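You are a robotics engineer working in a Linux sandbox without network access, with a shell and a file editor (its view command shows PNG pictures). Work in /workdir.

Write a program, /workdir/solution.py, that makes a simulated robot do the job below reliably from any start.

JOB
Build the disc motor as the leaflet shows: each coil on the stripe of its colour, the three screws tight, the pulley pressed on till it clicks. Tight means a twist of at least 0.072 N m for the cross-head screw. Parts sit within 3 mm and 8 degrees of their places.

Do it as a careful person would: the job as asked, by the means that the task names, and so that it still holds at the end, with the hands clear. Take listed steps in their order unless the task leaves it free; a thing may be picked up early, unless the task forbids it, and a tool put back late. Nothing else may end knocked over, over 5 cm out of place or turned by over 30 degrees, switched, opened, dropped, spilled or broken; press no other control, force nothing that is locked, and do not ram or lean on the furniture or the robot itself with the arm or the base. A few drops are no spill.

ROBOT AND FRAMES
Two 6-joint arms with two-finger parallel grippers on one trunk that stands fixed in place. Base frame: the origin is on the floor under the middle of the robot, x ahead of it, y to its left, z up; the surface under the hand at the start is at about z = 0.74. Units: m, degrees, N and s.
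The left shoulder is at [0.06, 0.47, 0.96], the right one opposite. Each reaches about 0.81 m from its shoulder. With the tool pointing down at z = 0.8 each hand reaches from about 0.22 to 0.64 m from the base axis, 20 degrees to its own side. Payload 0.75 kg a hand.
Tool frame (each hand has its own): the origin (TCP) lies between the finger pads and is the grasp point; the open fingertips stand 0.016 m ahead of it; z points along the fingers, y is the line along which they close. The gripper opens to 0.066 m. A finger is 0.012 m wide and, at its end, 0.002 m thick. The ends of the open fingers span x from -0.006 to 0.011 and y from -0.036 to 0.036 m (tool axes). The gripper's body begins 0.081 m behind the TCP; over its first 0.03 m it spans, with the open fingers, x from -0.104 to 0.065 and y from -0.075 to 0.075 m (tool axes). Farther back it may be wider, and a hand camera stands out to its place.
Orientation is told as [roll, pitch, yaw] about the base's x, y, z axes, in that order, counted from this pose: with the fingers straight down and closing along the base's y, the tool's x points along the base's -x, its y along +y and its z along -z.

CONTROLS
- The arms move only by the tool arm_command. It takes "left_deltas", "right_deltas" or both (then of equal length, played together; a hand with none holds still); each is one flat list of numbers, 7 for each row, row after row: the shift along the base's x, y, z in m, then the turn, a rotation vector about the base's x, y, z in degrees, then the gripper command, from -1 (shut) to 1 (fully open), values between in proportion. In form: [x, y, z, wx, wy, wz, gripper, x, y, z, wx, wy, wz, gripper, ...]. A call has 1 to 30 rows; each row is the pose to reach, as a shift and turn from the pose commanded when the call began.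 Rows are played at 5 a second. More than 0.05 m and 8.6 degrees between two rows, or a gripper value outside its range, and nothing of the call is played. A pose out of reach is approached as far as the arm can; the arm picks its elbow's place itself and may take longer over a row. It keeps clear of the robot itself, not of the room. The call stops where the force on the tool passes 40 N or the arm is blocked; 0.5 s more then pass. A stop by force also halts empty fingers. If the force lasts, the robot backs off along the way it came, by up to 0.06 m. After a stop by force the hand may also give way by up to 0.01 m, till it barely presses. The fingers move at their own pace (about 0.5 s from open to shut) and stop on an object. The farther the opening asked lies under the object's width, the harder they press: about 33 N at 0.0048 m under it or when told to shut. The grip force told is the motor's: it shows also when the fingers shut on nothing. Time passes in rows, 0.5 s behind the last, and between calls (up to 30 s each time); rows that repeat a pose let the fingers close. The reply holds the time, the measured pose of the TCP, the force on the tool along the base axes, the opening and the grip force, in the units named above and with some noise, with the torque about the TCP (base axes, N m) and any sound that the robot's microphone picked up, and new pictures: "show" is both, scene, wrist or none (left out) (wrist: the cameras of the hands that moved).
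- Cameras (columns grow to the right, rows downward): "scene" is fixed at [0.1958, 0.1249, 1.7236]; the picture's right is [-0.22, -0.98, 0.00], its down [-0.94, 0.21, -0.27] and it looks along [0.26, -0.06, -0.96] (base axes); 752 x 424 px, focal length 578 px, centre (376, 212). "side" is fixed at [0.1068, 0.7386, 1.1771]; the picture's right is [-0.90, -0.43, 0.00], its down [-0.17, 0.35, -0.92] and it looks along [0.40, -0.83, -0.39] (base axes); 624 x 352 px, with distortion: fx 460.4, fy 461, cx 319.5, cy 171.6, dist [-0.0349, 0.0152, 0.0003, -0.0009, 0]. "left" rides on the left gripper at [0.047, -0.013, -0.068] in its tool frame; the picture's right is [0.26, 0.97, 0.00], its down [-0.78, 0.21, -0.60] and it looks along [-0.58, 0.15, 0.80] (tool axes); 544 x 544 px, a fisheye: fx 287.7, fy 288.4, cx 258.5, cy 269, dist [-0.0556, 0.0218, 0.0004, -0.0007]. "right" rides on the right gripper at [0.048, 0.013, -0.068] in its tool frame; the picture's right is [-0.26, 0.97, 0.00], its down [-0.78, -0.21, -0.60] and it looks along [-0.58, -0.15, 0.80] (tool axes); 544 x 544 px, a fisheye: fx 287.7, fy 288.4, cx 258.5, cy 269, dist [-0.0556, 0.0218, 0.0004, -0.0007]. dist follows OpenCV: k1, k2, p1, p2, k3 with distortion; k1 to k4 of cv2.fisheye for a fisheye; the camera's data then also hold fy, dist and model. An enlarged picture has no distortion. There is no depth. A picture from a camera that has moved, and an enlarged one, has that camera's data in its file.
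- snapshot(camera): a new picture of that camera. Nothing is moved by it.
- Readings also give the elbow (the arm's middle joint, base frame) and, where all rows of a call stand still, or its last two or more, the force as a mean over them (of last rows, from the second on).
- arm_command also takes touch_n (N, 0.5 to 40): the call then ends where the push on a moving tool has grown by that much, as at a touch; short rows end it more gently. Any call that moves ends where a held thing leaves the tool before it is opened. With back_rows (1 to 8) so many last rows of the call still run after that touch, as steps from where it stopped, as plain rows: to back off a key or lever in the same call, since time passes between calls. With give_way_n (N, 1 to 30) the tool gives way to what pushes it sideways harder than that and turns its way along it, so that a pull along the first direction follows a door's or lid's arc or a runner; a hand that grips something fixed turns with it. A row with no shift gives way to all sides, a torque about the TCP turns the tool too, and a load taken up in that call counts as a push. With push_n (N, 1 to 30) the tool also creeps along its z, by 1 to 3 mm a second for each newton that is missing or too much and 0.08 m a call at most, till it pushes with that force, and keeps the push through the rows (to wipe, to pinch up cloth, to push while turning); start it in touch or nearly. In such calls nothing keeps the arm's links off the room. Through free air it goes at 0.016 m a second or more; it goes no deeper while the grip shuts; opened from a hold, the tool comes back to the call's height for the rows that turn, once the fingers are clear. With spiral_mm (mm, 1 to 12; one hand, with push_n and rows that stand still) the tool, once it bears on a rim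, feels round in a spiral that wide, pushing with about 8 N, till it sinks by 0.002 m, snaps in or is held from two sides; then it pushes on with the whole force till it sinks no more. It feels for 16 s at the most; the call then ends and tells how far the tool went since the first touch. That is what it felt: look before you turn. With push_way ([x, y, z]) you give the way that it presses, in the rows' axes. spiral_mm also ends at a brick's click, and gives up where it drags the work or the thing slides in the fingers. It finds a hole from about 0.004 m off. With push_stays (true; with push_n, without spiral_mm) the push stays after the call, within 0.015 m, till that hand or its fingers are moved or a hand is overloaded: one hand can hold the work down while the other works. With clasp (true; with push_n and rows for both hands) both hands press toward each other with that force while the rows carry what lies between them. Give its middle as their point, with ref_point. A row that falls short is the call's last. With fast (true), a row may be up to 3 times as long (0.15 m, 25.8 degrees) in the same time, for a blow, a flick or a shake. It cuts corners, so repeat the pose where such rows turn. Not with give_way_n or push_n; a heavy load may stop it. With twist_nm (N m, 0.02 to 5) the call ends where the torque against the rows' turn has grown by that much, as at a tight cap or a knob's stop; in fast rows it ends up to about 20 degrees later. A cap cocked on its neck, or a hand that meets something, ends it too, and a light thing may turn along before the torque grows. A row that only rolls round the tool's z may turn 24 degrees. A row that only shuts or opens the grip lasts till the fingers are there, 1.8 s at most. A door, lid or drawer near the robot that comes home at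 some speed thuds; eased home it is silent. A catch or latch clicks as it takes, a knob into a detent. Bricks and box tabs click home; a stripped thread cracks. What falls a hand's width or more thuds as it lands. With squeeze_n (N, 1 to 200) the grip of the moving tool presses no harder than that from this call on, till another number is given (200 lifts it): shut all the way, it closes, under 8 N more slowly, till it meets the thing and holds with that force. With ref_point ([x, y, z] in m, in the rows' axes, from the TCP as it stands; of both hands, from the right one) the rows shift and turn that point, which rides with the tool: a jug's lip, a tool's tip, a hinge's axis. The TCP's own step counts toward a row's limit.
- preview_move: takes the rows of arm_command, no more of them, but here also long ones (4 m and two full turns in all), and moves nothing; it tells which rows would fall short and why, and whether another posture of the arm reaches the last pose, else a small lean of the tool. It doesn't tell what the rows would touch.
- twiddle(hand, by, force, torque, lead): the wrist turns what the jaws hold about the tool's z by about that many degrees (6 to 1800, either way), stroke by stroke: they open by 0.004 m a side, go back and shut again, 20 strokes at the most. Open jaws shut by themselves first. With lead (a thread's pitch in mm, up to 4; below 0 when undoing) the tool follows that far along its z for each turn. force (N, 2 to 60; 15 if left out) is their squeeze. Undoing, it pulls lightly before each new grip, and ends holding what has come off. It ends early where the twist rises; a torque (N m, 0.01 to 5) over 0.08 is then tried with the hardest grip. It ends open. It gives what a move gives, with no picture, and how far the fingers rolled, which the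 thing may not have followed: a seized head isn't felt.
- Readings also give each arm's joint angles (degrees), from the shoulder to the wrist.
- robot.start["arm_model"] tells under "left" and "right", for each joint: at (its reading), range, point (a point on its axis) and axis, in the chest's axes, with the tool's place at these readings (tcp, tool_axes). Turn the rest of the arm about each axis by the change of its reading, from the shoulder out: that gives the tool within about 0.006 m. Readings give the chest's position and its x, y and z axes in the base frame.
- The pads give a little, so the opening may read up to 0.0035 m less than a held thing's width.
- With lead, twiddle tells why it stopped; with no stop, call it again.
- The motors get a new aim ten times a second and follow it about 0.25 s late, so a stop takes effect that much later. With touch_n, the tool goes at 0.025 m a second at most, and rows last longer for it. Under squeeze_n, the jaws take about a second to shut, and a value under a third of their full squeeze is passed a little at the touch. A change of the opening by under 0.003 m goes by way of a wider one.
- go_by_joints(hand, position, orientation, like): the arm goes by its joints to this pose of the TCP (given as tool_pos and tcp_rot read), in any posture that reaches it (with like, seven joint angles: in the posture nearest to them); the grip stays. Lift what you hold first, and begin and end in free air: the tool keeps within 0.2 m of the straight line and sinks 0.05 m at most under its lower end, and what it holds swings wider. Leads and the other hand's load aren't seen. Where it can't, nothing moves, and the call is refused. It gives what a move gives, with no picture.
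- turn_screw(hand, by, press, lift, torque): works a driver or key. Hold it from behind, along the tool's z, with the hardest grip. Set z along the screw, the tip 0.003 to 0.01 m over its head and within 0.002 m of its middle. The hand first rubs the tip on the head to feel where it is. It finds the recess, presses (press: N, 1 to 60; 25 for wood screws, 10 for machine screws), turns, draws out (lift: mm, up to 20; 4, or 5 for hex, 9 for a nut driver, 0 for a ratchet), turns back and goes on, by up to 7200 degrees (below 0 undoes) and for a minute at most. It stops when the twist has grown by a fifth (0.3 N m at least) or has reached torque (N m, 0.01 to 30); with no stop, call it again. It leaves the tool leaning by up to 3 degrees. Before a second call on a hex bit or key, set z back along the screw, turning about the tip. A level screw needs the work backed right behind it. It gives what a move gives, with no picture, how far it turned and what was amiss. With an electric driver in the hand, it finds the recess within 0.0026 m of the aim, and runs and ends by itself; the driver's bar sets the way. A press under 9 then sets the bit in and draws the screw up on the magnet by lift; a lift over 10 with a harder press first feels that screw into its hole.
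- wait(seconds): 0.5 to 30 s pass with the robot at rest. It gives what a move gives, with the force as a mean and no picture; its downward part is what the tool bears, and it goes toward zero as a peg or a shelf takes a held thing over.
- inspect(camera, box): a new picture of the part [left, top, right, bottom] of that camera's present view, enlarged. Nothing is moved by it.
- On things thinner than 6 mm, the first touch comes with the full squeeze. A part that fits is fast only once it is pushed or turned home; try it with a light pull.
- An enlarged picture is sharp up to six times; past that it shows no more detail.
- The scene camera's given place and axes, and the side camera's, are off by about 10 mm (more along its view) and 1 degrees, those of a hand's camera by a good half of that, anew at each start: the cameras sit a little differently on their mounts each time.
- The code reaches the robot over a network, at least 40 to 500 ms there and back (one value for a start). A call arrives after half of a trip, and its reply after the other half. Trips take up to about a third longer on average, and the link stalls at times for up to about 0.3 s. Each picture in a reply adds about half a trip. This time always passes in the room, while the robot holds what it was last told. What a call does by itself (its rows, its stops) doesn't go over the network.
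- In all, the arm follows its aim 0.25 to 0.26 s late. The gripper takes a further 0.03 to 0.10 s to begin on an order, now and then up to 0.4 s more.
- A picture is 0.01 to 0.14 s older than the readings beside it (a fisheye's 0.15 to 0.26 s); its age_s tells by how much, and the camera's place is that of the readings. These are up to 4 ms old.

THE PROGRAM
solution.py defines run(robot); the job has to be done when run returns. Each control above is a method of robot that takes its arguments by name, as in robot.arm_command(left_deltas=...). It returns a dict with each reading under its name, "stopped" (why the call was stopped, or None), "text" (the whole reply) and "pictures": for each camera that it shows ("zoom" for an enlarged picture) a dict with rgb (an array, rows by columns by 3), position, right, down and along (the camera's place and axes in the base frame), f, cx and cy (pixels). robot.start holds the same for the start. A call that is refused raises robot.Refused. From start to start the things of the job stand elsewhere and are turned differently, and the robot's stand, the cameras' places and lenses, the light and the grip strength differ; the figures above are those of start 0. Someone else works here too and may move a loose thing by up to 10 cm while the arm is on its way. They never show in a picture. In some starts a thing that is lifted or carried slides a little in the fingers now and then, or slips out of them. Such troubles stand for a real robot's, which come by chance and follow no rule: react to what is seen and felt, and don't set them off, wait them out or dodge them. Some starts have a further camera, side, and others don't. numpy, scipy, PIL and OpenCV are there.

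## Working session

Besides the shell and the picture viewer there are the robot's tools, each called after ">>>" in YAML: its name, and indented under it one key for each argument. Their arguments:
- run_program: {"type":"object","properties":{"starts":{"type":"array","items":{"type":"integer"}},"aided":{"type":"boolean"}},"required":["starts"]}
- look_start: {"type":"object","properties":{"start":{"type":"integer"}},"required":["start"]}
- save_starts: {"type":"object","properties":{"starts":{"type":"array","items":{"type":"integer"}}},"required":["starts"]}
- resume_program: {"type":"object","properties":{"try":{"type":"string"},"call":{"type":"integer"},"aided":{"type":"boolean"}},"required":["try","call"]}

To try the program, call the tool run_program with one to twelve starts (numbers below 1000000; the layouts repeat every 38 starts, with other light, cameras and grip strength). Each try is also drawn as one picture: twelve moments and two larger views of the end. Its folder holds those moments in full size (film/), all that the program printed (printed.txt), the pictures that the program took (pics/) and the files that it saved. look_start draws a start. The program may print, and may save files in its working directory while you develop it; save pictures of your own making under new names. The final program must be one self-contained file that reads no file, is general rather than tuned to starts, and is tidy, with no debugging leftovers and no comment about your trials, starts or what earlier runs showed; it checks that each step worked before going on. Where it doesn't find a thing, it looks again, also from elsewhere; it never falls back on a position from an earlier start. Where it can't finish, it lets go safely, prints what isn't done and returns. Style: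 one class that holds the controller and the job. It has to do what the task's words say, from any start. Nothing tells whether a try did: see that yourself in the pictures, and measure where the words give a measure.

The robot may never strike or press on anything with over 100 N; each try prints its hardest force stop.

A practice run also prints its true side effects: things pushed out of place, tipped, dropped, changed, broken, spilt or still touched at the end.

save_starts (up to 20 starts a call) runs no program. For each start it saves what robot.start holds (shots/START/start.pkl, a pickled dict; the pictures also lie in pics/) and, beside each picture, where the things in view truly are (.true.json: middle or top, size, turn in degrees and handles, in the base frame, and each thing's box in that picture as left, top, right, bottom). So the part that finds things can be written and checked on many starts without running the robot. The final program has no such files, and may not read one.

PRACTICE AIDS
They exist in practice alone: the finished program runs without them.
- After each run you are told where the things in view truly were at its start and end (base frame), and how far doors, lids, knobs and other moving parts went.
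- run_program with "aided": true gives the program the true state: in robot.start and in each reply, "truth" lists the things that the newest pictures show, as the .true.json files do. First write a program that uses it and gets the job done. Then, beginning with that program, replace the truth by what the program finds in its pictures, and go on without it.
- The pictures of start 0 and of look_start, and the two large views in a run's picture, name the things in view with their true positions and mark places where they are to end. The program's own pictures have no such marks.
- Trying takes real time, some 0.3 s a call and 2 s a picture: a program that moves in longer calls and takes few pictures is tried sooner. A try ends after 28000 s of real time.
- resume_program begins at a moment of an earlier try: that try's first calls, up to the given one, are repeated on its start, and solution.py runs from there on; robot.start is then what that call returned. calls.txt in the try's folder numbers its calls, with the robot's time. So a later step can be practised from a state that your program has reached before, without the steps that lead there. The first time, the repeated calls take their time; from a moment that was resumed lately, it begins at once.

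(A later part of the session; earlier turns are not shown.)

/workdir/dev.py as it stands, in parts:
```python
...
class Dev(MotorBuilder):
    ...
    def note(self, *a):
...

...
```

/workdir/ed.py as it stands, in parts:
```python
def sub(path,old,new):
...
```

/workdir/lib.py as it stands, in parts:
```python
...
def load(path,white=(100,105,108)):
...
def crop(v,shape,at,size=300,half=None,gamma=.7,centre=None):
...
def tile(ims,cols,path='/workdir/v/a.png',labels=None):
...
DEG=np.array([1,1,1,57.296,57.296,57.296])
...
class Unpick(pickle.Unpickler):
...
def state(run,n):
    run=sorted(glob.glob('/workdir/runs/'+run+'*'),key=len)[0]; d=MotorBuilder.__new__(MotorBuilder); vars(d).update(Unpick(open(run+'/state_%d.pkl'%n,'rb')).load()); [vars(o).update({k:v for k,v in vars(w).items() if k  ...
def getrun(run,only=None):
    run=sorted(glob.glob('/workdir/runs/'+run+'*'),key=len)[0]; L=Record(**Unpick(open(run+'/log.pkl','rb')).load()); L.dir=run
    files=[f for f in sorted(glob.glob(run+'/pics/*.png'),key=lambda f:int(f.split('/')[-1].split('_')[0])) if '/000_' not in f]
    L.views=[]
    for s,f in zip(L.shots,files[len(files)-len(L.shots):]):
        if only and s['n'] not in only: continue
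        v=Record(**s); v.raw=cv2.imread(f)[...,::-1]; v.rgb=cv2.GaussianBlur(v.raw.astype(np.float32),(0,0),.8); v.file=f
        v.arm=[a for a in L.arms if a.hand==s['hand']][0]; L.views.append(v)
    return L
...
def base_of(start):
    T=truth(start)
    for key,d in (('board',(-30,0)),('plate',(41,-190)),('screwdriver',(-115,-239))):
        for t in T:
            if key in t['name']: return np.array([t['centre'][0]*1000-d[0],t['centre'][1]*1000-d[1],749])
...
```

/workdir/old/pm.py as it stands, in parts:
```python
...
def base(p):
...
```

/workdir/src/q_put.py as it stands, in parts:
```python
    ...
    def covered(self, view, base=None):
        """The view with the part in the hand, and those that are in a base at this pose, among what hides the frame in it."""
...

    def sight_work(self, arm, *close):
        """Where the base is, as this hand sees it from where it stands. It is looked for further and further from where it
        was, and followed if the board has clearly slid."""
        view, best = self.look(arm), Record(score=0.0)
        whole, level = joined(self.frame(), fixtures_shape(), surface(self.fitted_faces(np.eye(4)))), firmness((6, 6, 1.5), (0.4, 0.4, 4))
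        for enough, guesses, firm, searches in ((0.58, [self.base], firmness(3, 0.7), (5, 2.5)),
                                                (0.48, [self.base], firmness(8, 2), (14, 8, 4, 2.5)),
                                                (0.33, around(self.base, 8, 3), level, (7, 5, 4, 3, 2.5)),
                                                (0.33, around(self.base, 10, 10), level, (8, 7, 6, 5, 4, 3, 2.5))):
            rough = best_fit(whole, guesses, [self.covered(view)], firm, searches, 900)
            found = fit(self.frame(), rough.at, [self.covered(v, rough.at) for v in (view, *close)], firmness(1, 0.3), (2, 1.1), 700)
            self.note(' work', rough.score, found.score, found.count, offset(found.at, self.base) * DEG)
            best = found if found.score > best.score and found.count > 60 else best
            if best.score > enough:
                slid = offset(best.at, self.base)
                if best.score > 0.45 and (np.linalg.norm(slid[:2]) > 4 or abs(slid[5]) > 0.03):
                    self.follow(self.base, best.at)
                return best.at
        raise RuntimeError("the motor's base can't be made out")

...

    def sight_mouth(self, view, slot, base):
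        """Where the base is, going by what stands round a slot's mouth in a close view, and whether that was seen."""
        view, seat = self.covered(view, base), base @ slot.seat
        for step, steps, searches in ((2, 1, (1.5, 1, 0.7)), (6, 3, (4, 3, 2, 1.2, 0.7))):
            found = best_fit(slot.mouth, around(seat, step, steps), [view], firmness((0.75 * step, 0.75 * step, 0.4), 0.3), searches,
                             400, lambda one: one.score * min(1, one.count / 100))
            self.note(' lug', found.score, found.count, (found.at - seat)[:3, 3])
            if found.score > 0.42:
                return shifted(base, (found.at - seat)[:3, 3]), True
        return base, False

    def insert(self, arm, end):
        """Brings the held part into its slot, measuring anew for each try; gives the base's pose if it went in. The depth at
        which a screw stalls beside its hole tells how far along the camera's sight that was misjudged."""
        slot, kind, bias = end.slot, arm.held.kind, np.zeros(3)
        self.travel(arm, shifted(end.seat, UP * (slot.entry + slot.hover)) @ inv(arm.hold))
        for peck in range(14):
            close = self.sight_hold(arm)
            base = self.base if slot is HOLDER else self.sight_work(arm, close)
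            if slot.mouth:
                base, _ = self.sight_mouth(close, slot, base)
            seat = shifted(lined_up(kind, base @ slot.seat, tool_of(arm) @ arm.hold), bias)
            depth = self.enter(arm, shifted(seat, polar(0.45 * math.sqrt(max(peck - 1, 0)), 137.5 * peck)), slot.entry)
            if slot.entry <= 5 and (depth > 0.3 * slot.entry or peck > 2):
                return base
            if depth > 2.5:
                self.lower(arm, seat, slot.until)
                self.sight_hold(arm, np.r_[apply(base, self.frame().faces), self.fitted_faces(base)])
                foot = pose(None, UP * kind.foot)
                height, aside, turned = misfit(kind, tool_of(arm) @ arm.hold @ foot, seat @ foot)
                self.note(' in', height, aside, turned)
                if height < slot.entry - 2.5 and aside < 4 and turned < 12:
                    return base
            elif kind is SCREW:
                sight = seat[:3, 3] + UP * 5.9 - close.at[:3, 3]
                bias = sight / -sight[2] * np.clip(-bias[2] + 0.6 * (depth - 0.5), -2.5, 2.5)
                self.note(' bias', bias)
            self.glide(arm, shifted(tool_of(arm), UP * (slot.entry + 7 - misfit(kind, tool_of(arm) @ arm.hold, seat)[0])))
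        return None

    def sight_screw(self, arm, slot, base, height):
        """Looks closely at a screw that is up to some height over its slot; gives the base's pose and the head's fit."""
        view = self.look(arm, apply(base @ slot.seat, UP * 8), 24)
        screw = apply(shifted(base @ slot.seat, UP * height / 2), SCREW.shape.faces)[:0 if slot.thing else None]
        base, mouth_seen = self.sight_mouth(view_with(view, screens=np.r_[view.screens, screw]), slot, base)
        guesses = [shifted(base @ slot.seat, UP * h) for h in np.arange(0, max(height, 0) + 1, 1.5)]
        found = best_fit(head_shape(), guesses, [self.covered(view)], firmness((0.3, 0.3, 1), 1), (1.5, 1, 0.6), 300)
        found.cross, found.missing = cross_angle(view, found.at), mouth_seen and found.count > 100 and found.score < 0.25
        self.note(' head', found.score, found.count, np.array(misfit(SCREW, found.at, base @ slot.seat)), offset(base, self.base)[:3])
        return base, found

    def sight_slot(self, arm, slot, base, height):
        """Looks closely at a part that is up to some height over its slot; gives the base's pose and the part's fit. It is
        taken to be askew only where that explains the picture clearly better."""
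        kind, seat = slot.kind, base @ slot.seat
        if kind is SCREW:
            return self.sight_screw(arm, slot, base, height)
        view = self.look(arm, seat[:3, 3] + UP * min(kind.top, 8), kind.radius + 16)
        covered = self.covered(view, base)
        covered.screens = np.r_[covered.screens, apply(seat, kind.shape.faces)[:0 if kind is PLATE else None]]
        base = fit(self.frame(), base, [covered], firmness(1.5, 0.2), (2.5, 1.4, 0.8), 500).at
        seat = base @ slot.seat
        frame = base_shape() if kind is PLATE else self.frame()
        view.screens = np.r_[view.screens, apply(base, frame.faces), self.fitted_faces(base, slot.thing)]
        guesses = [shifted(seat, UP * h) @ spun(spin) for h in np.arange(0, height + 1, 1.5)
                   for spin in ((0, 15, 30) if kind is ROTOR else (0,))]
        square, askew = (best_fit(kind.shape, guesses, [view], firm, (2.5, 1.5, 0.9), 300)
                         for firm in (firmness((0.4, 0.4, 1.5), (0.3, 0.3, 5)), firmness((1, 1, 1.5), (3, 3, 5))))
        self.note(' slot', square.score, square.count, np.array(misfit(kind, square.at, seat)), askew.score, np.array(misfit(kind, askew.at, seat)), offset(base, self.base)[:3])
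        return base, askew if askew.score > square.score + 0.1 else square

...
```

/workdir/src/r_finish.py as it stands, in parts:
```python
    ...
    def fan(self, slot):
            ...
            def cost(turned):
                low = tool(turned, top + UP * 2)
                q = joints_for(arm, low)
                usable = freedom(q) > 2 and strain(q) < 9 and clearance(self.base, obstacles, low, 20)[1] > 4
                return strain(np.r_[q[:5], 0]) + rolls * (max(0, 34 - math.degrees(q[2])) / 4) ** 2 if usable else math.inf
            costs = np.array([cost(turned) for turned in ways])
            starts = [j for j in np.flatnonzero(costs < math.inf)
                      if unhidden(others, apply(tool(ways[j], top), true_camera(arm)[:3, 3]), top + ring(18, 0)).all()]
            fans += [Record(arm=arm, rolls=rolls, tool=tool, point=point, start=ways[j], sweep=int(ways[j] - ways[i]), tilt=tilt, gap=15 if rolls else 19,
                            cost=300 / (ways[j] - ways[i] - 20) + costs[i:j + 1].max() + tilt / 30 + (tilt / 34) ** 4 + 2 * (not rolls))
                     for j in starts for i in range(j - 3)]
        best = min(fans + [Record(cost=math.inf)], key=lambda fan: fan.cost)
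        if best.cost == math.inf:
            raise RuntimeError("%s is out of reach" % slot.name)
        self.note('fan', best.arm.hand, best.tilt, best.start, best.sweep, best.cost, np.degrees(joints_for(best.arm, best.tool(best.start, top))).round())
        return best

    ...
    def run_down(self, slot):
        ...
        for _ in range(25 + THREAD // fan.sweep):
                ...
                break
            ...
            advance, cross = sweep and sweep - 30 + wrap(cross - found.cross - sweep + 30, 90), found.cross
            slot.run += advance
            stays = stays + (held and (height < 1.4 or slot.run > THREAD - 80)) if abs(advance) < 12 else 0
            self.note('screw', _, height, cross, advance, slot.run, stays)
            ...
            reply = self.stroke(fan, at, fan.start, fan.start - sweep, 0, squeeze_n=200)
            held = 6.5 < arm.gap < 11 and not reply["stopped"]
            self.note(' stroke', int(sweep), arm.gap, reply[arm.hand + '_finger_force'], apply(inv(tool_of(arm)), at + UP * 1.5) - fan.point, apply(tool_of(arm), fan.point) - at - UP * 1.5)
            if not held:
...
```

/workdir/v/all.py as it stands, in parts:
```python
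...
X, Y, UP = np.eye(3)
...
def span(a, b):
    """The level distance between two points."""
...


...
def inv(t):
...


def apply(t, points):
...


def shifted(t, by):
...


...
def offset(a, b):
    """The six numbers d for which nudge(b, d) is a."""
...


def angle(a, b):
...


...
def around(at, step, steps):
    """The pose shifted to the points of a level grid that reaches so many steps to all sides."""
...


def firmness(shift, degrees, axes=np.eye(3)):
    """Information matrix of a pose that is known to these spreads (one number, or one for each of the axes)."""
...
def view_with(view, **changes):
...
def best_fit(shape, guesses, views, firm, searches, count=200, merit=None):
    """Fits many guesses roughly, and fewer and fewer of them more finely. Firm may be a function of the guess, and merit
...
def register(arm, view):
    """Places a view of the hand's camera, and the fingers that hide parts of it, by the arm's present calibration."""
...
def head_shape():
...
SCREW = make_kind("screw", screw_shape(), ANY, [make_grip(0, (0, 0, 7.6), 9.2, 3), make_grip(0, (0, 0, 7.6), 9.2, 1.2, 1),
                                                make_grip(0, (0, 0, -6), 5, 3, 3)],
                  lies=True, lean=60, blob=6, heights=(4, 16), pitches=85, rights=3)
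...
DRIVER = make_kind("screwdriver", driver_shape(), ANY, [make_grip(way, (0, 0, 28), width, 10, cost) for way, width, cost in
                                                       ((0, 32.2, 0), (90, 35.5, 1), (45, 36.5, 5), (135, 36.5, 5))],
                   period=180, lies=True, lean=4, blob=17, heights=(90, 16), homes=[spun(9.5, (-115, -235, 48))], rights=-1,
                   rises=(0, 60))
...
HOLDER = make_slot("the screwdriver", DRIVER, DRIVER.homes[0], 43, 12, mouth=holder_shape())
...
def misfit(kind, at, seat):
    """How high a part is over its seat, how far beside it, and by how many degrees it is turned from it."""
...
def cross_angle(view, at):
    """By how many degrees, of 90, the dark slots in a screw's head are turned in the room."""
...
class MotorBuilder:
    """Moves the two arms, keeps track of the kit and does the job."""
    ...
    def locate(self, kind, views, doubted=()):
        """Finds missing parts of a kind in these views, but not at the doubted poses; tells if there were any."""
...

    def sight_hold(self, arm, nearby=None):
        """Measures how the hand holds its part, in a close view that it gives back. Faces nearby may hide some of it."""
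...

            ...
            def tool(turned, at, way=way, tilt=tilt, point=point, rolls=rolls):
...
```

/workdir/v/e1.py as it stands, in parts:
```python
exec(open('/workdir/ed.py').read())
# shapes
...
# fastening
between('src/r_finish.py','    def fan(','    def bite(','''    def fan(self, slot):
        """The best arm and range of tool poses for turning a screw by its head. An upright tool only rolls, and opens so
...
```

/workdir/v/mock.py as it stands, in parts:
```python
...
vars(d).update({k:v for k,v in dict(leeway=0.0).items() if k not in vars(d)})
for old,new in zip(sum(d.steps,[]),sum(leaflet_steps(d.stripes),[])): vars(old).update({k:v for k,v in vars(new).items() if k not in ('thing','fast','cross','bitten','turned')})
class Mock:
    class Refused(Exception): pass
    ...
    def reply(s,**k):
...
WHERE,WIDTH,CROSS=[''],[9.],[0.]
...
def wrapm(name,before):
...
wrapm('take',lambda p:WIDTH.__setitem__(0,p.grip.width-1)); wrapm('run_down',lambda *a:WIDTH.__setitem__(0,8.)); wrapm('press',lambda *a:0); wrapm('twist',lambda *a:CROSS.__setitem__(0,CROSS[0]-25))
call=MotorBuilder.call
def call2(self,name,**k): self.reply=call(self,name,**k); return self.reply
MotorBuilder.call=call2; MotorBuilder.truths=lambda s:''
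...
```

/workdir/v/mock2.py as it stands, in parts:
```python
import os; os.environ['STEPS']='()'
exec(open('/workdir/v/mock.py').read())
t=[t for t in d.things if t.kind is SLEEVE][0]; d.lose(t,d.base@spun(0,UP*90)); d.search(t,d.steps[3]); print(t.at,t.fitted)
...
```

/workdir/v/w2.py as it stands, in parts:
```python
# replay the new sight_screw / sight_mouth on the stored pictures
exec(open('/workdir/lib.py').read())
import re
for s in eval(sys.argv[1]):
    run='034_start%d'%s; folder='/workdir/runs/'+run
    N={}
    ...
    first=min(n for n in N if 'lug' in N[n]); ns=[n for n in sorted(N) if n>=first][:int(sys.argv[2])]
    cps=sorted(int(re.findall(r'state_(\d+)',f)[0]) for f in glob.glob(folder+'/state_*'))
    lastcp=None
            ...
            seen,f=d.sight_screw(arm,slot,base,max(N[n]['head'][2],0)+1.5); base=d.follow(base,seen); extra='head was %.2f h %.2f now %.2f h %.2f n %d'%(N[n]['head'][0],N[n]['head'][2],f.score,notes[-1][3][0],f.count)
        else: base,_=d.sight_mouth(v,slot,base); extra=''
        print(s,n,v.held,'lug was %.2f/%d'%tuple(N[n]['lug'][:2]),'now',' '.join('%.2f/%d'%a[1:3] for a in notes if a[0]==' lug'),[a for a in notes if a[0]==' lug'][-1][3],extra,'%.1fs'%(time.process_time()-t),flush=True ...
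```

```bash
cd /workdir && cat ed.py && cat > v/e3.py <<'EOF'
exec(open('/workdir/ed.py').read())
f='/workdir/src/q_put.py'; s=open(f).read()
a=s.index('    def sight_mouth'); b=s.index('    def insert')
s=s[:a]+'''    def sight_mouth(self, view, slot, base, wide):
        """Where the base is, going by what stands round a slot's mouth in a close view, and how well that was seen."""
        step, steps, searches = (6, 3, (4, 3, 2, 1.2, 0.7)) if wide else (2, 1, (1.5, 1, 0.7))
        seat, firm = base @ slot.seat, firmness((0.75 * step, 0.75 * step, 0.4), 0.3)
        found = best_fit(slot.mouth, around(seat, step, steps), [self.covered(view, base)], firm, searches, 400,
                         lambda one: one.score * min(1, one.count / 100))
        self.note(' lug', found.score, found.count, (found.at - seat)[:3, 3])
        return shifted(base, (found.at - seat)[:3, 3]) if found.score > 0.3 else base, found.score

'''+s[b:]
s=s.replace("base, _ = self.sight_mouth(close, slot, base)","base, _ = self.sight_mouth(close, slot, base, slot is HOLDER)")
a=s.index('        base, mouth_seen = self'); b=s.index('    def sight_slot')
s=s[:a]+'''        for wide in (False, True):
            seen, mouth = self.sight_mouth(view_with(view, screens=np.r_[view.screens, screw]), slot, base, wide)
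            guesses = [shifted(seen @ slot.seat, UP * h) for h in np.arange(0, max(height, 0) + 1, 1.5)]
            found = best_fit(head_shape(), guesses, [self.covered(view)], firmness((0.3, 0.3, 1), 1), (1.5, 1, 0.6), 300)
            self.note(' head', found.score, found.count, np.array(misfit(SCREW, found.at, seen @ slot.seat)), offset(seen, self.base)[:3])
            if found.score > 0.4:
                break
        found.cross, found.missing = cross_angle(view, found.at), mouth > 0.45 and found.count > 100 and found.score < 0.25
        return seen, found

'''+s[b:]
s=s.replace('''            best = found if found.score > best.score and found.count > 60 else best
''','''            found.score = (found.score + rough.score) / 2
            best = found if found.score > best.score and found.count > 60 else best
''')
open(f,'w').write(s)
EOF
python3 v/e3.py; sed -i "s/else: base,_=d.sight_mouth(v,slot,base)/else: base,_=d.sight_mouth(v,slot,base,False)/" v/w2.py
(timeout 560 python3 v/w2.py "range(26,32)" 110 > v/w2a.txt 2>&1 &) ; timeout 560 python3 v/w2.py "range(32,38)" 110 > v/w2b.txt 2>&1; sleep 10; cat v/w2a.txt v/w2b.txt | wc -l;  cat v/w2a.txt v/w2b.txt | grep -E '/.*/.*/|Error' | cut -c1-150
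```

```text
def sub(path,old,new):
    path='/workdir/'+path; s=open(path).read(); assert old in s,(path,old); open(path,'w').write(s.replace(old,new))
def between(path,a,b,new):
    path='/workdir/'+path; s=open(path).read(); i=s.index(a); j=s.index(b,i) if b else len(s); open(path,'w').write(s[:i]+new+s[j:])
675
26 583 None lug was 0.14/234 now 0.14/237 0.49/190 [14.52 10.42 -0.61] head was 0.07 h 1.12 now 0.76 h 2.81 n 136 1.0s
28 610 None lug was 0.18/223 now 0.18/223 0.48/222 [11.69 11.58 -0.28] head was 0.15 h -0.66 now 0.81 h 3.75 n 136 1.0s
29 655 None lug was 0.06/230 now 0.07/249 0.56/271 [ 6.4   3.13 -0.98] head was 0.11 h -1.56 now 0.67 h 0.70 n 136 1.0s
29 763 None lug was 0.18/207 now 0.19/206 0.51/212 [-3.5  -3.16  0.  ] head was 0.10 h -1.65 now 0.82 h 0.14 n 134 1.0s
29 777 None lug was 0.04/206 now 0.04/205 0.49/190 [ 7.89  5.2  -0.84] head was 0.06 h 1.80 now 0.63 h 0.44 n 63 1.0s
30 787 None lug was 0.22/156 now 0.22/155 0.54/125 [ 6.64 -4.4  -0.52] head was 0.07 h -0.23 now 0.69 h 1.16 n 52 0.9s
31 541 None lug was 0.14/137 now 0.28/118 0.39/128 [ 4.07 -3.42  0.65] head was 0.19 h 2.02 now 0.56 h 1.22 n 92 0.9s
32 604 None lug was 0.12/167 now 0.12/167 0.58/182 [11.2  10.13 -1.02] head was 0.06 h 2.54 now 0.92 h 3.99 n 56 1.0s
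33 599 None lug was 0.11/263 now 0.12/240 0.67/281 [ 5.13  4.86 -0.42] head was 0.22 h 4.53 now 0.00 h 0.00 n 0 1.1s
34 1150 None lug was 0.21/215 now 0.21/215 0.54/208 [-4.38 -2.08 -0.27] head was 0.14 h 2.05 now 0.85 h 0.72 n 134 1.0s
35 618 None lug was 0.21/291 now 0.24/294 0.48/309 [ 4.12  2.54 -0.95] head was 0.10 h 1.13 now 0.68 h 0.98 n 137 1.1s
36 597 None lug was 0.59/174 now 0.59/173 0.60/173 [ 0.06  1.17 -0.98] head was 0.00 h 0.00 now 0.00 h 0.00 n 0 1.0s
```

```bash
cd /workdir && cat > v/w3.py <<'EOF'
exec(open('/workdir/lib.py').read())
import re
ims=[]
for s in (27,35,33,34,30):
    run='034_start%d'%s; folder='/workdir/runs/'+run
    log=Record(**Unpick(open(folder+'/log.pkl','rb')).load()); shots=log.shots
    cps=sorted(int(re.findall(r'state_(\d+)',f)[0]) for f in glob.glob(folder+'/state_*'))
    ns=[sh['n'] for sh in shots if sh['why']=='sight_hold' and sh['held']=='screwdriver' and span(apply(sh['tool']@sh['hold'],UP*-46),apply(log.base@HOLDER.seat,UP*0))<25 and apply(sh['tool']@sh['hold'],UP*-46)[2]>790]
    L=getrun(run,ns[:5])
    for v in L.views:
        d=state(run,max(c for c in cps if c<v.n)); arm=v.arm=[a for a in d.arms if a.hand==v.hand][0]; arm.held=Record(kind=DRIVER); arm.hold=v.hold
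        for err in ((0,0,0),(9,-7,0),(-12,5,0)):
            notes=[]; d.note=lambda *a:notes.append(a); b0=shifted(d.base,err); t=time.process_time()
            b,sc=d.sight_mouth(v,HOLDER,b0,True); print(s,v.n,err,'%.2f %d'%notes[0][1:3],(b-d.base)[:3,3],'tip',apply(inv(b@HOLDER.seat)@v.tool@v.hold,UP*-46.4),'%.1f'%(time.process_time()-t),flush=True)
        ims.append(crop(v,HOLDER.mouth,b@HOLDER.seat,250))
tile(ims,5)
EOF
python3 v/w3.py
```

```text
27 689 (0, 0, 0) 0.87 322 [ 2.5   2.08 -0.77] tip [ 2.06  0.31 10.02] 0.8
27 689 (9, -7, 0) 0.87 322 [ 2.5   2.08 -0.76] tip [ 2.06  0.31 10.01] 0.8
27 689 (-12, 5, 0) 0.87 322 [ 2.5   2.08 -0.77] tip [ 2.06  0.31 10.02] 0.8
27 733 (0, 0, 0) 0.88 316 [ 2.18  1.92 -0.58] tip [-1.76  0.56 10.11] 0.8
27 733 (9, -7, 0) 0.88 317 [ 2.18  1.92 -0.58] tip [-1.76  0.56 10.12] 0.8
27 733 (-12, 5, 0) 0.88 316 [ 2.18  1.92 -0.58] tip [-1.76  0.56 10.11] 0.8
35 727 (0, 0, 0) 0.74 338 [ 3.62  3.35 -0.77] tip [-0.11 -0.51  9.43] 0.8
35 727 (9, -7, 0) 0.74 338 [ 3.62  3.35 -0.77] tip [-0.11 -0.51  9.43] 0.8
35 727 (-12, 5, 0) 0.74 338 [ 3.62  3.36 -0.78] tip [-0.11 -0.52  9.44] 0.8
35 778 (0, 0, 0) 0.71 342 [ 3.25  4.12 -0.86] tip [-1.18 -1.5  10.4 ] 0.8
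35 778 (9, -7, 0) 0.71 342 [ 3.25  4.12 -0.85] tip [-1.18 -1.5  10.4 ] 0.8
35 778 (-12, 5, 0) 0.71 342 [ 3.25  4.12 -0.85] tip [-1.18 -1.5  10.4 ] 0.8
33 875 (0, 0, 0) 0.67 338 [ 2.15  0.22 -0.8 ] tip [1.07 2.91 9.08] 0.8
33 875 (9, -7, 0) 0.67 338 [ 2.15  0.22 -0.8 ] tip [1.07 2.91 9.08] 0.8
33 875 (-12, 5, 0) 0.67 332 [ 2.13  0.23 -0.75] tip [1.08 2.9  9.03] 0.8
33 926 (0, 0, 0) 0.69 342 [ 2.36  0.74 -0.62] tip [-3.76  0.51 10.29] 0.8
33 926 (9, -7, 0) 0.69 341 [ 2.36  0.74 -0.62] tip [-3.77  0.51 10.29] 0.8
33 926 (-12, 5, 0) 0.69 341 [ 2.36  0.74 -0.61] tip [-3.76  0.5  10.28] 0.8
34 1618 (0, 0, 0) 0.68 331 [ 8.68 -4.5  -1.33] tip [2.09 0.52 9.04] 0.8
34 1618 (9, -7, 0) 0.68 331 [ 8.68 -4.5  -1.32] tip [2.1  0.52 9.03] 0.8
34 1618 (-12, 5, 0) 0.68 331 [ 8.68 -4.5  -1.32] tip [2.1  0.52 9.03] 0.8
34 1668 (0, 0, 0) 0.68 330 [ 9.12 -4.41 -1.24] tip [-7.    6.62 10.23] 0.8
34 1668 (9, -7, 0) 0.68 329 [ 9.13 -4.41 -1.25] tip [-7.01  6.62 10.24] 0.8
34 1668 (-12, 5, 0) 0.68 329 [ 9.12 -4.41 -1.23] tip [-7.    6.62 10.22] 0.8
34 1680 (0, 0, 0) 0.66 313 [ 9.1  -4.51 -1.47] tip [-6.83  0.92  6.01] 0.8
34 1680 (9, -7, 0) 0.67 318 [ 9.18 -4.5  -1.57] tip [-6.9   0.92  6.11] 0.8
34 1680 (-12, 5, 0) 0.65 322 [ 8.95 -4.43 -1.16] tip [-6.69  0.8   5.71] 0.8
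34 1692 (0, 0, 0) 0.73 328 [ 9.02 -4.17 -1.99] tip [-5.37  1.83  4.46] 0.8
34 1692 (9, -7, 0) 0.68 330 [ 8.53 -4.13 -1.14] tip [-4.89  1.69  3.61] 0.8
34 1692 (-12, 5, 0) 0.68 329 [ 8.53 -4.13 -1.14] tip [-4.89  1.69  3.6 ] 0.8
34 1704 (0, 0, 0) 0.67 325 [ 8.95 -4.34 -1.2 ] tip [-2.14  0.73  3.89] 0.8
34 1704 (9, -7, 0) 0.67 325 [ 8.96 -4.34 -1.21] tip [-2.14  0.73  3.9 ] 0.8
34 1704 (-12, 5, 0) 0.67 325 [ 8.96 -4.34 -1.21] tip [-2.14  0.73  3.9 ] 0.8
30 1176 (0, 0, 0) 0.67 355 [-16.02   3.58  -0.77] tip [-1.65  0.39  9.93] 0.8
30 1176 (9, -7, 0) 0.20 367 [ 9. -7.  0.] tip [-23.96  15.88   9.16] 0.7
30 1176 (-12, 5, 0) 0.67 354 [-16.01   3.58  -0.76] tip [-1.66  0.39  9.92] 0.8
30 1214 (0, 0, 0) 0.70 330 [-16.11   3.32  -0.6 ] tip [14.29 -4.97  7.91] 0.8
30 1214 (9, -7, 0) 0.25 334 [ 9. -7.  0.] tip [-8.16 10.28  7.31] 0.8
30 1214 (-12, 5, 0) 0.70 330 [-16.11   3.31  -0.6 ] tip [14.29 -4.97  7.91] 0.8
30 1221 (0, 0, 0) 0.66 329 [-16.     3.61  -0.61] tip [11.91 -4.12 -1.66] 0.9
30 1221 (9, -7, 0) 0.55 333 [-15.48   3.63  -0.22] tip [11.4  -4.03 -2.05] 0.8
30 1221 (-12, 5, 0) 0.66 329 [-16.     3.61  -0.61] tip [11.91 -4.12 -1.66] 0.8
30 1230 (0, 0, 0) 0.66 325 [-16.24   3.52  -0.45] tip [12.87 -3.14 -0.81] 0.8
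30 1230 (9, -7, 0) 0.58 327 [-16.01   3.54  -0.25] tip [12.63 -3.12 -1.01] 0.8
30 1230 (-12, 5, 0) 0.66 325 [-16.23   3.52  -0.44] tip [12.86 -3.14 -0.82] 0.8
30 1236 (0, 0, 0) 0.65 331 [-16.1    3.63  -0.45] tip [ 9.34 -3.54 -1.03] 0.8
30 1236 (9, -7, 0) 0.32 332 [-14.55   3.66  -0.08] tip [ 7.82 -3.26 -1.4 ] 0.9
30 1236 (-12, 5, 0) 0.65 332 [-16.1    3.62  -0.46] tip [ 9.35 -3.53 -1.02] 0.8
```

```bash
cd /workdir && cat src/f_find.py
```

```text
# ---------------------------------------------------------------------------------------------------- finding


def hidden_pixels(view, faces):
    mask = np.zeros(view.rgb.shape[:2], np.uint8)
    sizes = np.linalg.norm(faces - np.roll(faces, 1, 1), axis=2).max(1)
    for some, n in ((faces[sizes <= 30], 1), (faces[sizes > 30], 6)):
        share = np.arange(n)[:, None, None, None] / n
        rims = project(view, some * (1 - share) + np.roll(some, -1, 1) * share)
        for rim in rims.transpose(1, 2, 0, 3).reshape(-1, 3 * n, 2).round().astype(np.int32):
            cv2.fillPoly(mask, [rim], 255)
    return cv2.dilate(mask, np.ones((5, 5), np.uint8))


def shown(view, points):
    """The pixels of an array of points, and whether they are in plain sight."""
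    pixels = project(view, points)
    return pixels, in_frame(view, pixels) & (sample(hidden_pixels(view, view.screens), pixels) == 0)


def votes(views, measure, points):
    """The mean, over the views that show them, of a measure of the picture at an array of points."""
    total, weight = 0.0, 0.15
    for view in views:
        pixels, seen = shown(view, points)
        near = seen * np.minimum(250 / np.linalg.norm(points - view.at[:3, 3], axis=-1), 1.3) ** 2
        total, weight = total + near * sample(measure(view).astype(np.float32), pixels), weight + near
    return total / weight


def painted(*paints):
    return lambda view: np.max([suits(view.rgb / view.white, paint) for paint in paints], axis=0)


def rough_white(view):
    rgb = view.rgb[::4, ::4].reshape(-1, 3)
    return np.percentile(rgb[(rgb.min(1) > 0.55 * rgb.max(1)) & (rgb.max(1) > 60)], 35, axis=0)


def find_base(view):
    """Looks for the star of six stripes, and fits the base there."""
    x, y, k = np.arange(150, 800, 3.0), np.arange(-550, 550, 3.0), np.arange(-30, 31) * 3.0
    vivid = votes([view], painted(RED, YELLOW, BLUE), grid_of(x, y, BOARD + 12))
    radius, way = np.hypot(k[:, None], k[None]), np.degrees(np.arctan2(k[None], k[:, None]))
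    peaks = []
    for yaw in (0, 15, -30, -15):
        stripe = (abs(np.radians(wrap(way - yaw - 30, 60))) * radius < 8) & (radius > 30) & (radius < 72)
        match = cv2.filter2D(vivid, -1, stripe / stripe.sum() - (radius < 90) / (radius < 90).sum())
        for _ in range(2):
            i, j = np.unravel_index(match.argmax(), match.shape)
            peaks.append((match[i, j], x[i], y[j], yaw))
            cv2.circle(match, (int(j), int(i)), 12, 0, -1)
    guesses = [spun(yaw + more, (x, y, BOARD)) for _, x, y, yaw in sorted(peaks)[-4:] for more in (0, 60)]
    found = best_fit(base_shape(), guesses, [view], firmness(20, 5), (24, 14, 8, 4, 2), 300)
    x0, x1, y0, y1 = BOARD_EDGES
    inside = grid_of(np.linspace(x0, x1, 12), np.linspace(y0, y1, 24), 0)

    def greenness(at):
        return suits(sample(view.rgb, project(view, apply(at, inside))) / view.white, GREEN).mean()

    found.at = min((found.at @ spun(way) for way in POSTS), key=greenness)
    return found


def board_white(views, base):
    x0, x1, y0, y1 = BOARD_EDGES
    grid, colours = grid_of(np.arange(x0 + 10, x1 - 10, 8), np.arange(y0 + 10, y1 - 10, 8), 0), []
    for view in views:
        pixels, seen = shown(view, apply(base, grid))
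        colours.append(sample(view.rgb, pixels)[seen & (np.linalg.norm(grid, axis=-1) > 90)])
    return np.median(np.concatenate(colours), axis=0)


def read_stripes(views, base):
    """The colour of the stripe under each core."""
    points = np.array([apply(base @ spun(way), grid_of(np.arange(48, 70, 3), np.arange(-5, 6, 5), 12)).reshape(-1, 3)
                       for way in CORES])
    return tuple(np.array(list(COILS))[np.argmax([votes(views, painted(paint), points).mean(1) for paint in COILS], axis=0)])


def find_leaflet(views, base):
    """The middle of the leaflet's foot: the near edge of the big patch beyond the board that isn't table."""
    x, y = np.arange(BOARD_EDGES[1] + 4, 300, 2.0), np.arange(-450, 450, 2.0)
    patch = votes(views, lambda view: 1 - painted(GREEN)(view), apply(base, grid_of(x, y, TABLE - BOARD))) > 0.55
    patch = cv2.morphologyEx(patch.astype(np.uint8), cv2.MORPH_OPEN, np.ones((21, 21), np.uint8))
    y, foot = y[patch.any(0)], x[patch.argmax(0)[patch.any(0)]]
    if len(y) < 100:
        return None
    on = abs(y - np.median(y)) < 150
    for tolerance in (15, 6, 6):
        line = np.polyfit(y[on], foot[on], 1)
        on = abs(np.polyval(line, y) - foot) < tolerance
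    middle = (y[on].min() + y[on].max()) / 2
    return base @ spun(-math.degrees(math.atan(line[0])), (np.polyval(line, middle), middle, TABLE - BOARD))


def evidence(kind):
    """A measure of how much each pixel of a view looks like a part of this kind."""
    def dark_spots(view):
        light, green = view.rgb[..., 1], painted(GREEN)(view)
        disc = cv2.getStructuringElement(cv2.MORPH_ELLIPSE, (21, 21))
        darker = ramp(1 - light / (cv2.morphologyEx(light, cv2.MORPH_CLOSE, disc) + 1), 0.12, 0.4)
        return np.maximum(darker * (1 - green), cv2.morphologyEx(green, cv2.MORPH_BLACKHAT, disc))

    def edginess(view):
        grey = np.log(view.rgb[..., 0] + view.rgb[..., 1] + 30)
        return ramp(cv2.morphologyEx(grey, cv2.MORPH_GRADIENT, np.ones((5, 5), np.uint8)), 0.08, 0.3)

    def wound(view):
        flange = painted(kind.paint)(view)
        return np.maximum(flange, painted(WIRE)(view) * cv2.dilate(flange, np.ones((19, 19), np.uint8)))

    return dark_spots if kind is SCREW else edginess if kind.paint == ANY else wound if kind.paint in COILS else painted(kind.paint)


def spots(views, base, kind, count, known):
    """The places, clear of the known faces, where the views best agree that something looks like a part of this kind."""
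    corner, size, measure = np.array([-230, -440]), kind.blob, evidence(kind)
    points = apply(base, grid_of(np.arange(corner[0], 290, 2), np.arange(corner[1], 500, 2), 0))
    points[..., 2] = ground(base, points)
    layers = [votes(views, measure, points + UP * height) for height in kind.heights]
    weight, out = np.max([cv2.GaussianBlur(layer, (0, 0), size / 3.3) - cv2.GaussianBlur(layer, (0, 0), size * 0.7)
                          for layer in layers], axis=0), []
    if kind.paint == ANY:
        for face in ((apply(inv(base), known)[..., :2] - corner) / 2).round().astype(np.int32):
            cv2.polylines(cv2.fillPoly(weight, [face[:, ::-1].copy()], 0), [face[:, ::-1].copy()], True, 0, 4)
    least = max(0.03, 0.25 * weight.max())
    while len(out) < count and weight.max() > least:
        i, j = np.unravel_index(weight.argmax(), weight.shape)
        out.append(points[i, j])
        cv2.circle(weight, (int(j), int(i)), int(size * 0.85), 0, -1)
    return out


def attitudes(kind):
    """The ways in which a part may be turned when it rests somewhere: upright, leaning, lying or upside down."""
    leans = [(0, 0)] + [(kind.lean, way) for way in range(0, 360, 60)]
    if kind.lies:
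        leans += [(82.5, way) for way in range(0, 360, 30)] if kind is SCREW else [(90, way) for way in range(0, 180, 30)]
    leans += [(180, 0)] * (kind is SCREW or kind is PLATE)
    return [turn(polar(1, way), tilt) @ turn(UP, spin) for tilt, way in leans for spin in kind.spins[::1 + (tilt == 90)]]


def best_views(views, point, count):
    """The nearest views that show a point, from different sides as far as possible."""
    left = [view for view in views if in_frame(view, project(view, point), 14) and unhidden(view.screens, view.at[:3, 3], point[None])[0]]
    chosen = []
    while left and len(chosen) < count:
        def merit(view):
            apart = min([angle(view.at[:3, 3] - point, other.at[:3, 3] - point) for other in chosen] + [25])
            return view.focal[0] / np.linalg.norm(view.at[:3, 3] - point) * (apart + 15)
        chosen.append(left.pop(int(np.argmax([merit(view) for view in left]))))
    return chosen


def near_view(view, point, radius):
    """The view with only those screens that may hide something within a radius of a point."""
    sight = point - view.at[:3, 3]
    corners = view.screens - view.at[:3, 3]
    middle, size = corners.mean(1), np.linalg.norm(corners - corners.mean(1, keepdims=True), axis=2).max(1, initial=0)
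    return view_with(view, screens=view.screens[np.linalg.norm(np.cross(middle, unit(sight)), axis=1) < radius + size])


def strip_support(at, views):
    """How well the views bear out that a coil has its pale strip on top, along its x, and nothing like it below."""
    support, weight = 0.0, 0.3
    for view, side in product(views, (1, -1)):
        facing = unit(view.at[:3, 3] - at[:3, 3]) @ at[:3, 2] * side
        points = apply(at, grid_of(np.array([-8.5, 0, 8.5]), np.array([-8.5, 0, 8.5]), 9.3 * side)).reshape(9, 3)[[1, 7, 3, 5]]
        if facing > 0.2 and unhidden(view.screens, view.at[:3, 3], points).all():
            rgb = sample(view.rgb, project(view, points[None]))[0] / view.white
            vivid = np.ptp(rgb, axis=1) / (rgb.max(1) + 0.05)
            paler = 1 - vivid[:2].sum() / (vivid[2:].sum() + 0.02)
            support += facing * (min(paler, 0.4) - 0.15 if side > 0 else 0.15 - min(abs(paler), 0.4))
            weight += facing
    return support / weight


def rests_flat(at):
    return abs(at[2, 2]) > 0.99999 or abs(at[2, 2]) < 1e-4


def recognise(views, kind, guesses, reach, older=()):
    """The pose, within reach of one of the guesses, in which a part of this kind best explains the views. A guess that
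    stands or lies flat keeps its height and its tilt, and is the likelier for it."""
    views = [near_view(view, np.mean([guess[:3, 3] for guess in guesses], axis=0), kind.radius + 20) for view in views]

    def firm(at):
        if not rests_flat(at):
            return firmness(reach + 1, 15)
        if abs(at[2, 2]) > 0.5:
            return firmness((reach + 1, reach + 1, 0.6), (0.25, 0.25, 2 if kind is DRIVER else 15))
        return firmness((reach + 1, reach + 1, 0.6), (15, 0.25, 15), np.c_[at[:3, 2], np.cross(UP, at[:3, 2]), UP])

    def merit(one):
        colours = one.score if kind.paint == ANY else np.mean([likeness(kind.shape, one.at, view) for view in views])
        return (one.score + colours) / 2 - 0.05 * (not rests_flat(one.prior))

    found = best_fit(kind.shape, guesses, views, firm, np.geomspace(1.3 * reach + 1.5, 1.5, 6), 160, merit)
    if kind.paint in COILS and found.score > kind.sure:
        at = flattened(found.at) if rests_flat(found.prior) else found.at
        ways = [best_fit(kind.shape, [at @ pose(turn(X, flip) @ turn(UP, spin))], views, firm, (2.5, 1.5), 120, merit)
                for flip in (0, 180) for spin in (0, 90)]
        found = max(ways, key=lambda way: way.score + strip_support(way.at, views + list(older)))
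    found.at = right_way_up(kind, flattened(found.at) if rests_flat(found.prior) else found.at)
    return found


def find_parts(views, base, kind, count, known, taken):
    """Up to count poses of parts of a kind: in their holders, or wherever the views show one. Known are the faces of all
    else that stands about, and taken the poses of the parts of this kind that are accounted for."""
    finds, masked = [], [view_with(view, screens=np.r_[view.screens, known]) for view in views]
    places = [[base @ home @ spun(spin) for spin in kind.spins] for home in kind.homes]
    for stage in range(2):
        finds += [recognise(best_views(masked, guesses[0][:3, 3] + UP * min(kind.top, 8), 3), kind, guesses, min(kind.blob / 2, 12))
                  for guesses in places]
        poses = []
        for found in sorted(finds, key=lambda found: -found.score):
            if found.score > kind.sure and all(np.linalg.norm(found.at[:3, 3] - at[:3, 3]) > 1.3 * kind.blob for at in poses + taken):
                poses.append(found.at)
        if len(poses) >= count or stage:
            return poses[:count]
        places = [[resting(base, kind, rot, point) for rot in attitudes(kind)] for point in spots(masked, base, kind, 2 * count + 1, known)]


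def cross_angle(view, at):
    """By how many degrees, of 90, the dark slots in a screw's head are turned in the room."""
    points = np.array([ring(radius, 7 + radius, 72) for radius in (2.3, 2.6)]) @ swing(UP, at[:3, 2]).T + at[:3, 3]
    shade = np.log(sample(view.rgb, project(view, points)).mean((0, 2)) + 5)
    return -np.angle(-np.fft.fft(shade)[4], deg=True) / 4
```

```bash
cd /workdir && cat > v/w4.py <<'EOF'
exec(open('/workdir/lib.py').read())
import re
for s in range(26,38):
    run='034_start%d'%s; folder='/workdir/runs/'+run
    cp=min(int(re.findall(r'state_(\d+)',f)[0]) for f in glob.glob(folder+'/state_*'))
    d=state(run,cp); L=getrun(run,range(cp+1)); was=d.things[0].at
    for v in L.views: v.arm=[a for a in d.arms if a.hand==v.hand][0]; register(v.arm,v)
    for t in d.things: t.at=None
    t=time.process_time(); d.note=lambda *a:0; d.locate(DRIVER,L.views); print(s,len(L.views),offset(d.things[0].at,was)*DEG,'%.1f'%(time.process_time()-t),flush=True)
EOF
python3 v/w4.py
```

```text
26 16 [0. 0. 0. 0. 0. 0.] 0.0
27 16 [0. 0. 0. 0. 0. 0.] 0.0
28 16 [0. 0. 0. 0. 0. 0.] 0.0
29 16 [0. 0. 0. 0. 0. 0.] 0.0
30 16 [0. 0. 0. 0. 0. 0.] 0.0
31 16 [0. 0. 0. 0. 0. 0.] 0.0
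32 16 [0. 0. 0. 0. 0. 0.] 0.0
33 16 [0. 0. 0. 0. 0. 0.] 0.0
34 16 [0. 0. 0. 0. 0. 0.] 0.0
35 16 [0. 0. 0. 0. 0. 0.] 0.0
36 16 [0. 0. 0. 0. 0. 0.] 0.0
37 16 [0. 0. 0. 0. 0. 0.] 0.0
```

```bash
cd /workdir && python3 - <<'EOF'
exec(open('ed.py').read())
sub('v/mock.py',"('thing','fast','cross','bitten','turned')})\nclass","('thing','fast','cross','bitten','turned','run')})\nclass")
sub('v/mock.py',"call=MotorBuilder.call\n","""RUN=[0]
def strk(fan,at,a,b,opening,**k):
    if opening==0:
        by=min(a-b,2180-RUN[0]); RUN[0]+=by; CROSS[0]-=by
wrapm('stroke',strk); wrapm('fan',lambda *a:RUN.__setitem__(0,0))
call=MotorBuilder.call
""")
EOF
ls runs/034_start2[69]/state_* | head -50 | tr '\n' ' '; timeout 550 python3 v/mock.py 034_start29 $(ls runs/034_start29/state_* | sed 's/.*state_//;s/.pkl//' | sort -n | head -1) v 2>&1 | grep -E '^step|^screw|Setback|^fan|PLAN|Error|Trace|stroke' | tail -90 | cut -c1-160
```

```text
runs/034_start26/state_104.pkl runs/034_start26/state_128.pkl runs/034_start26/state_141.pkl runs/034_start26/state_170.pkl runs/034_start26/state_184.pkl runs/034_start26/state_209.pkl runs/034_start26/state_223.pkl runs/034_start26/state_249.pkl runs/034_start26/state_272.pkl runs/034_start26/state_297.pkl runs/034_start26/state_322.pkl runs/034_start26/state_341.pkl runs/034_start26/state_362.pkl runs/034_start26/state_37.pkl runs/034_start26/state_387.pkl runs/034_start26/state_408.pkl runs/034_start26/state_555.pkl runs/034_start26/state_584.pkl runs/034_start26/state_588.pkl runs/034_start26/state_592.pkl runs/034_start26/state_595.pkl runs/034_start26/state_599.pkl runs/034_start26/state_602.pkl runs/034_start26/state_606.pkl runs/034_start26/state_608.pkl runs/034_start26/state_612.pkl runs/034_start26/state_614.pkl runs/034_start26/state_619.pkl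 runs/034_start26/state_621.pkl runs/034_start26/state_627.pkl runs/034_start26/state_632.pkl runs/034_start26/state_635.pkl runs/034_start26/state_640.pkl runs/034_start26/state_643.pkl runs/034_start26/state_647.pkl runs/034_start26/state_650.pkl runs/034_start26/state_655.pkl runs/034_start26/state_658.pkl runs/034_start26/state_663.pkl runs/034_start26/state_78.pkl runs/034_start29/state_142.pkl runs/034_start29/state_156.pkl runs/034_start29/state_186.pkl runs/034_start29/state_199.pkl runs/034_start29/state_223.pkl runs/034_start29/state_237.pkl runs/034_start29/state_268.pkl runs/034_start29/state_282.pkl runs/034_start29/state_312.pkl runs/034_start29/state_336.pkl  stroke 100 8.0 0 [-0.07  0.03 -0.1 ] [-0.03 -0.02 -0.12]
screw 8 0.0 10.0 100.0 800.0 0
 stroke 100 8.0 0 [-0.07  0.03 -0.1 ] [-0.03 -0.02 -0.12]
screw 9 0.0 0.0 100.0 900.0 0
 stroke 100 8.0 0 [-0.07  0.03 -0.1 ] [-0.03 -0.02 -0.12]
screw 10 0.0 -10.0 100.0 1000.0 0
 stroke 100 8.0 0 [-0.07  0.03 -0.1 ] [-0.03 -0.02 -0.12]
screw 11 0.0 -20.0 100.0 1100.0 0
 stroke 100 8.0 0 [-0.07  0.03 -0.1 ] [-0.03 -0.02 -0.12]
screw 12 0.0 -30.0 100.0 1200.0 0
 stroke 100 8.0 0 [-0.07  0.03 -0.1 ] [-0.03 -0.02 -0.12]
screw 13 0.0 -40.0 100.0 1300.0 0
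 stroke 100 8.0 0 [-0.07  0.03 -0.1 ] [-0.03 -0.02 -0.12]
screw 14 0.0 40.0 100.0 1400.0 0
 stroke 100 8.0 0 [-0.07  0.03 -0.1 ] [-0.03 -0.02 -0.12]
screw 15 0.0 30.0 100.0 1500.0 0
 stroke 100 8.0 0 [-0.07  0.03 -0.1 ] [-0.03 -0.02 -0.12]
screw 16 0.0 20.0 100.0 1600.0 0
 stroke 100 8.0 0 [-0.07  0.03 -0.1 ] [-0.03 -0.02 -0.12]
screw 17 0.0 10.0 100.0 1700.0 0
 stroke 100 8.0 0 [-0.07  0.03 -0.1 ] [-0.03 -0.02 -0.12]
screw 18 0.0 0.0 100.0 1800.0 0
 stroke 100 8.0 0 [-0.07  0.03 -0.1 ] [-0.03 -0.02 -0.12]
screw 19 0.0 -10.0 100.0 1900.0 0
 stroke 100 8.0 0 [-0.07  0.03 -0.1 ] [-0.03 -0.02 -0.12]
screw 20 0.0 -20.0 100.0 2000.0 0
 stroke 100 8.0 0 [-0.07  0.03 -0.1 ] [-0.03 -0.02 -0.12]
screw 21 0.0 -30.0 100.0 2100.0 0
 stroke 40 8.0 0 [-0.08 -0.01 -0.1 ] [-0.03 -0.01 -0.12]
screw 22 0.0 20.0 40.0 2140.0 0
 stroke 40 8.0 0 [-0.08 -0.01 -0.1 ] [-0.03 -0.01 -0.12]
screw 23 0.0 -20.0 40.0 2180.0 0
 stroke 40 8.0 0 [-0.08 -0.01 -0.09] [-0.03 -0.01 -0.12]
screw 24 0.0 -20.0 0.0 2180.0 1
 stroke 40 8.0 0 [-0.08 -0.01 -0.09] [-0.03 -0.01 -0.12]
screw 25 0.0 -20.0 0.0 2180.0 2
fan right 0 150 300 1.07 [  38.  -43.   70.    1.   63. -151.]
screw 0 0.0 -20.0 0 0.0 0
 stroke 300 8.0 0 [0.4  0.63 0.29] [-0.73 -0.15  0.3 ]
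screw 1 0.0 40.0 300.0 300.0 0
 stroke 300 8.0 0 [0.17 0.96 0.24] [-0.95  0.19  0.25]
screw 2 0.0 10.0 300.0 600.0 0
 stroke 300 8.0 0 [0.38 0.63 0.24] [-0.73 -0.12  0.25]
screw 3 0.0 -20.0 300.0 900.0 0
 stroke 300 8.0 0 [0.17 0.97 0.23] [-0.96  0.2   0.25]
screw 4 0.0 40.0 300.0 1200.0 0
 stroke 300 8.0 0 [0.38 0.64 0.23] [-0.73 -0.12  0.25]
screw 5 0.0 10.0 300.0 1500.0 0
 stroke 300 8.0 0 [0.16 0.98 0.23] [-0.97  0.21  0.25]
screw 6 0.0 -20.0 300.0 1800.0 0
 stroke 300 8.0 0 [0.38 0.64 0.23] [-0.73 -0.12  0.25]
screw 7 0.0 40.0 300.0 2100.0 0
 stroke 40 8.0 0 [ 1.94 -1.66  0.1 ] [-2.52 -0.42  0.1 ]
screw 8 0.0 0.0 40.0 2140.0 0
 stroke 40 8.0 0 [ 2.31 -1.48  0.24] [-2.74 -0.07  0.25]
screw 9 0.0 -40.0 40.0 2180.0 0
 stroke 40 8.0 0 [ 1.94 -1.63  0.24] [-2.5  -0.39  0.26]
screw 10 0.0 -40.0 0.0 2180.0 1
 stroke 40 8.0 0 [ 2.32 -1.47  0.23] [-2.75 -0.06  0.26]
screw 11 0.0 -40.0 0.0 2180.0 2
fan right 0 150 300 1.07 [  24.  -57.   96.    1.   51. -152.]
screw 0 0.0 -40.0 0 0.0 0
 stroke 300 8.0 0 [0.4  0.63 0.35] [-0.74  0.02  0.36]
screw 1 0.0 20.0 300.0 300.0 0
 stroke 300 8.0 0 [0.37 0.63 0.27] [-0.73  0.05  0.28]
screw 2 0.0 -10.0 300.0 600.0 0
 stroke 300 8.0 0 [0.37 0.63 0.27] [-0.73  0.05  0.28]
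screw 3 0.0 -40.0 300.0 900.0 0
 stroke 300 8.0 0 [0.37 0.63 0.27] [-0.73  0.05  0.29]
screw 4 0.0 20.0 300.0 1200.0 0
 stroke 300 8.0 0 [0.37 0.63 0.27] [-0.72  0.05  0.29]
screw 5 0.0 -10.0 300.0 1500.0 0
 stroke 300 8.0 0 [0.37 0.63 0.27] [-0.72  0.05  0.29]
screw 6 0.0 -40.0 300.0 1800.0 0
 stroke 300 8.0 0 [0.37 0.64 0.27] [-0.72  0.05  0.29]
screw 7 0.0 20.0 300.0 2100.0 0
 stroke 40 8.0 0 [ 1.94 -1.66  0.14] [-2.55  0.16  0.14]
screw 8 0.0 -20.0 40.0 2140.0 0
 stroke 40 8.0 0 [ 1.94 -1.62  0.28] [-2.52  0.18  0.29]
screw 9 0.0 30.0 40.0 2180.0 0
 stroke 40 8.0 0 [ 1.94 -1.62  0.28] [-2.52  0.19  0.29]
screw 10 0.0 30.0 0.0 2180.0 1
 stroke 40 8.0 0 [ 1.94 -1.62  0.27] [-2.52  0.19  0.29]
screw 11 0.0 30.0 0.0 2180.0 2
PLAN driver right 2.3 32.2 [-15. -85. 140.  28.  18. -47.] 20.0
step 5 robot 1193 calls 634 pics 156 cpu 150
PLAN bearing right 0.45 [-65. 115.  12.] tilt 0 w 30 [ 45. -47.  91.   1.  46. -33.] [ 27. -57.  93.   1.  53.  -2.] the upper bearing
step 6 robot 1226 calls 656 pics 162 cpu 153
PLAN pulley right 1.12 [-168.  -25.    5.] tilt 27 w 32 [ 52. -64. 130. -28.  30.  51.] [ 27. -45.  74.   0.  82.  -2.] the pulley
step 7 robot 1268 calls 686 pics 171 cpu 155
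```

```bash
cd /workdir && for s in $(seq 26 37); do echo $s $(tail -1 runs/034_start$s/printed.txt) $(grep -c Setback runs/034_start$s/printed.txt); done; python3 - <<'EOF'
exec(open('ed.py').read())
sub('src/r_finish.py',"            slot.run += advance\n","            slot.run += advance - sweep\n")
sub('src/r_finish.py',"            held = 6.5 < arm.gap < 11 and not reply[\"stopped\"]\n","            held, slot.run = 6.5 < arm.gap < 11 and not reply[\"stopped\"], slot.run + sweep\n")
sub('src/r_finish.py',"""sweep=int(ways[j] - ways[i]), tilt=tilt, gap=15 if rolls else 19,
                            cost=300 / (ways[j] - ways[i] - 20) + costs[i:j + 1].max() + tilt / 30 + (tilt / 34) ** 4 + 2 * (not rolls))""","""sweep=int(ways[j] - ways[i]),
                            gap=15 if rolls else 19, cost=300 / (ways[j] - ways[i] - 20) + costs[i:j + 1].max() + tilt / 30
                            + (tilt / 34) ** 4 + 2 * (not rolls))""")
sub('src/r_finish.py',"best.arm.hand, best.tilt, best.start","best.arm.hand, round(angle(best.tool(0, top)[:3, 2], -UP)), best.start")
EOF
grep -n "POST_TOP\|\.mouth\|found.view" src/*.py | cut -c1-140
```

```text
26 real 4119 cpu 451 robot 1476 calls 666 3
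27 real 3787 cpu 227 robot 1565 calls 810 0
28 real 4391 cpu 613 robot 1660 calls 693 4
29 real 4897 cpu 603 robot 2015 calls 852 5
30 real 5595 cpu 205 robot 2397 calls 1438 20
31 real 4235 cpu 540 robot 1549 calls 731 6
32 real 4264 cpu 539 robot 1629 calls 694 4
33 real 4108 cpu 337 robot 1838 calls 1030 8
34 real 7945 cpu 288 robot 3534 calls 2002 2
35 real 4125 cpu 218 robot 1606 calls 859 1
36 real 5743 cpu 814 robot 1695 calls 744 17
37 real 4096 cpu 509 robot 1600 calls 696 5
src/q_put.py:98:        found = best_fit(slot.mouth, around(seat, step, steps), [self.covered(view, base)], firm, searches, 400,
src/q_put.py:111:            if slot.mouth:
```

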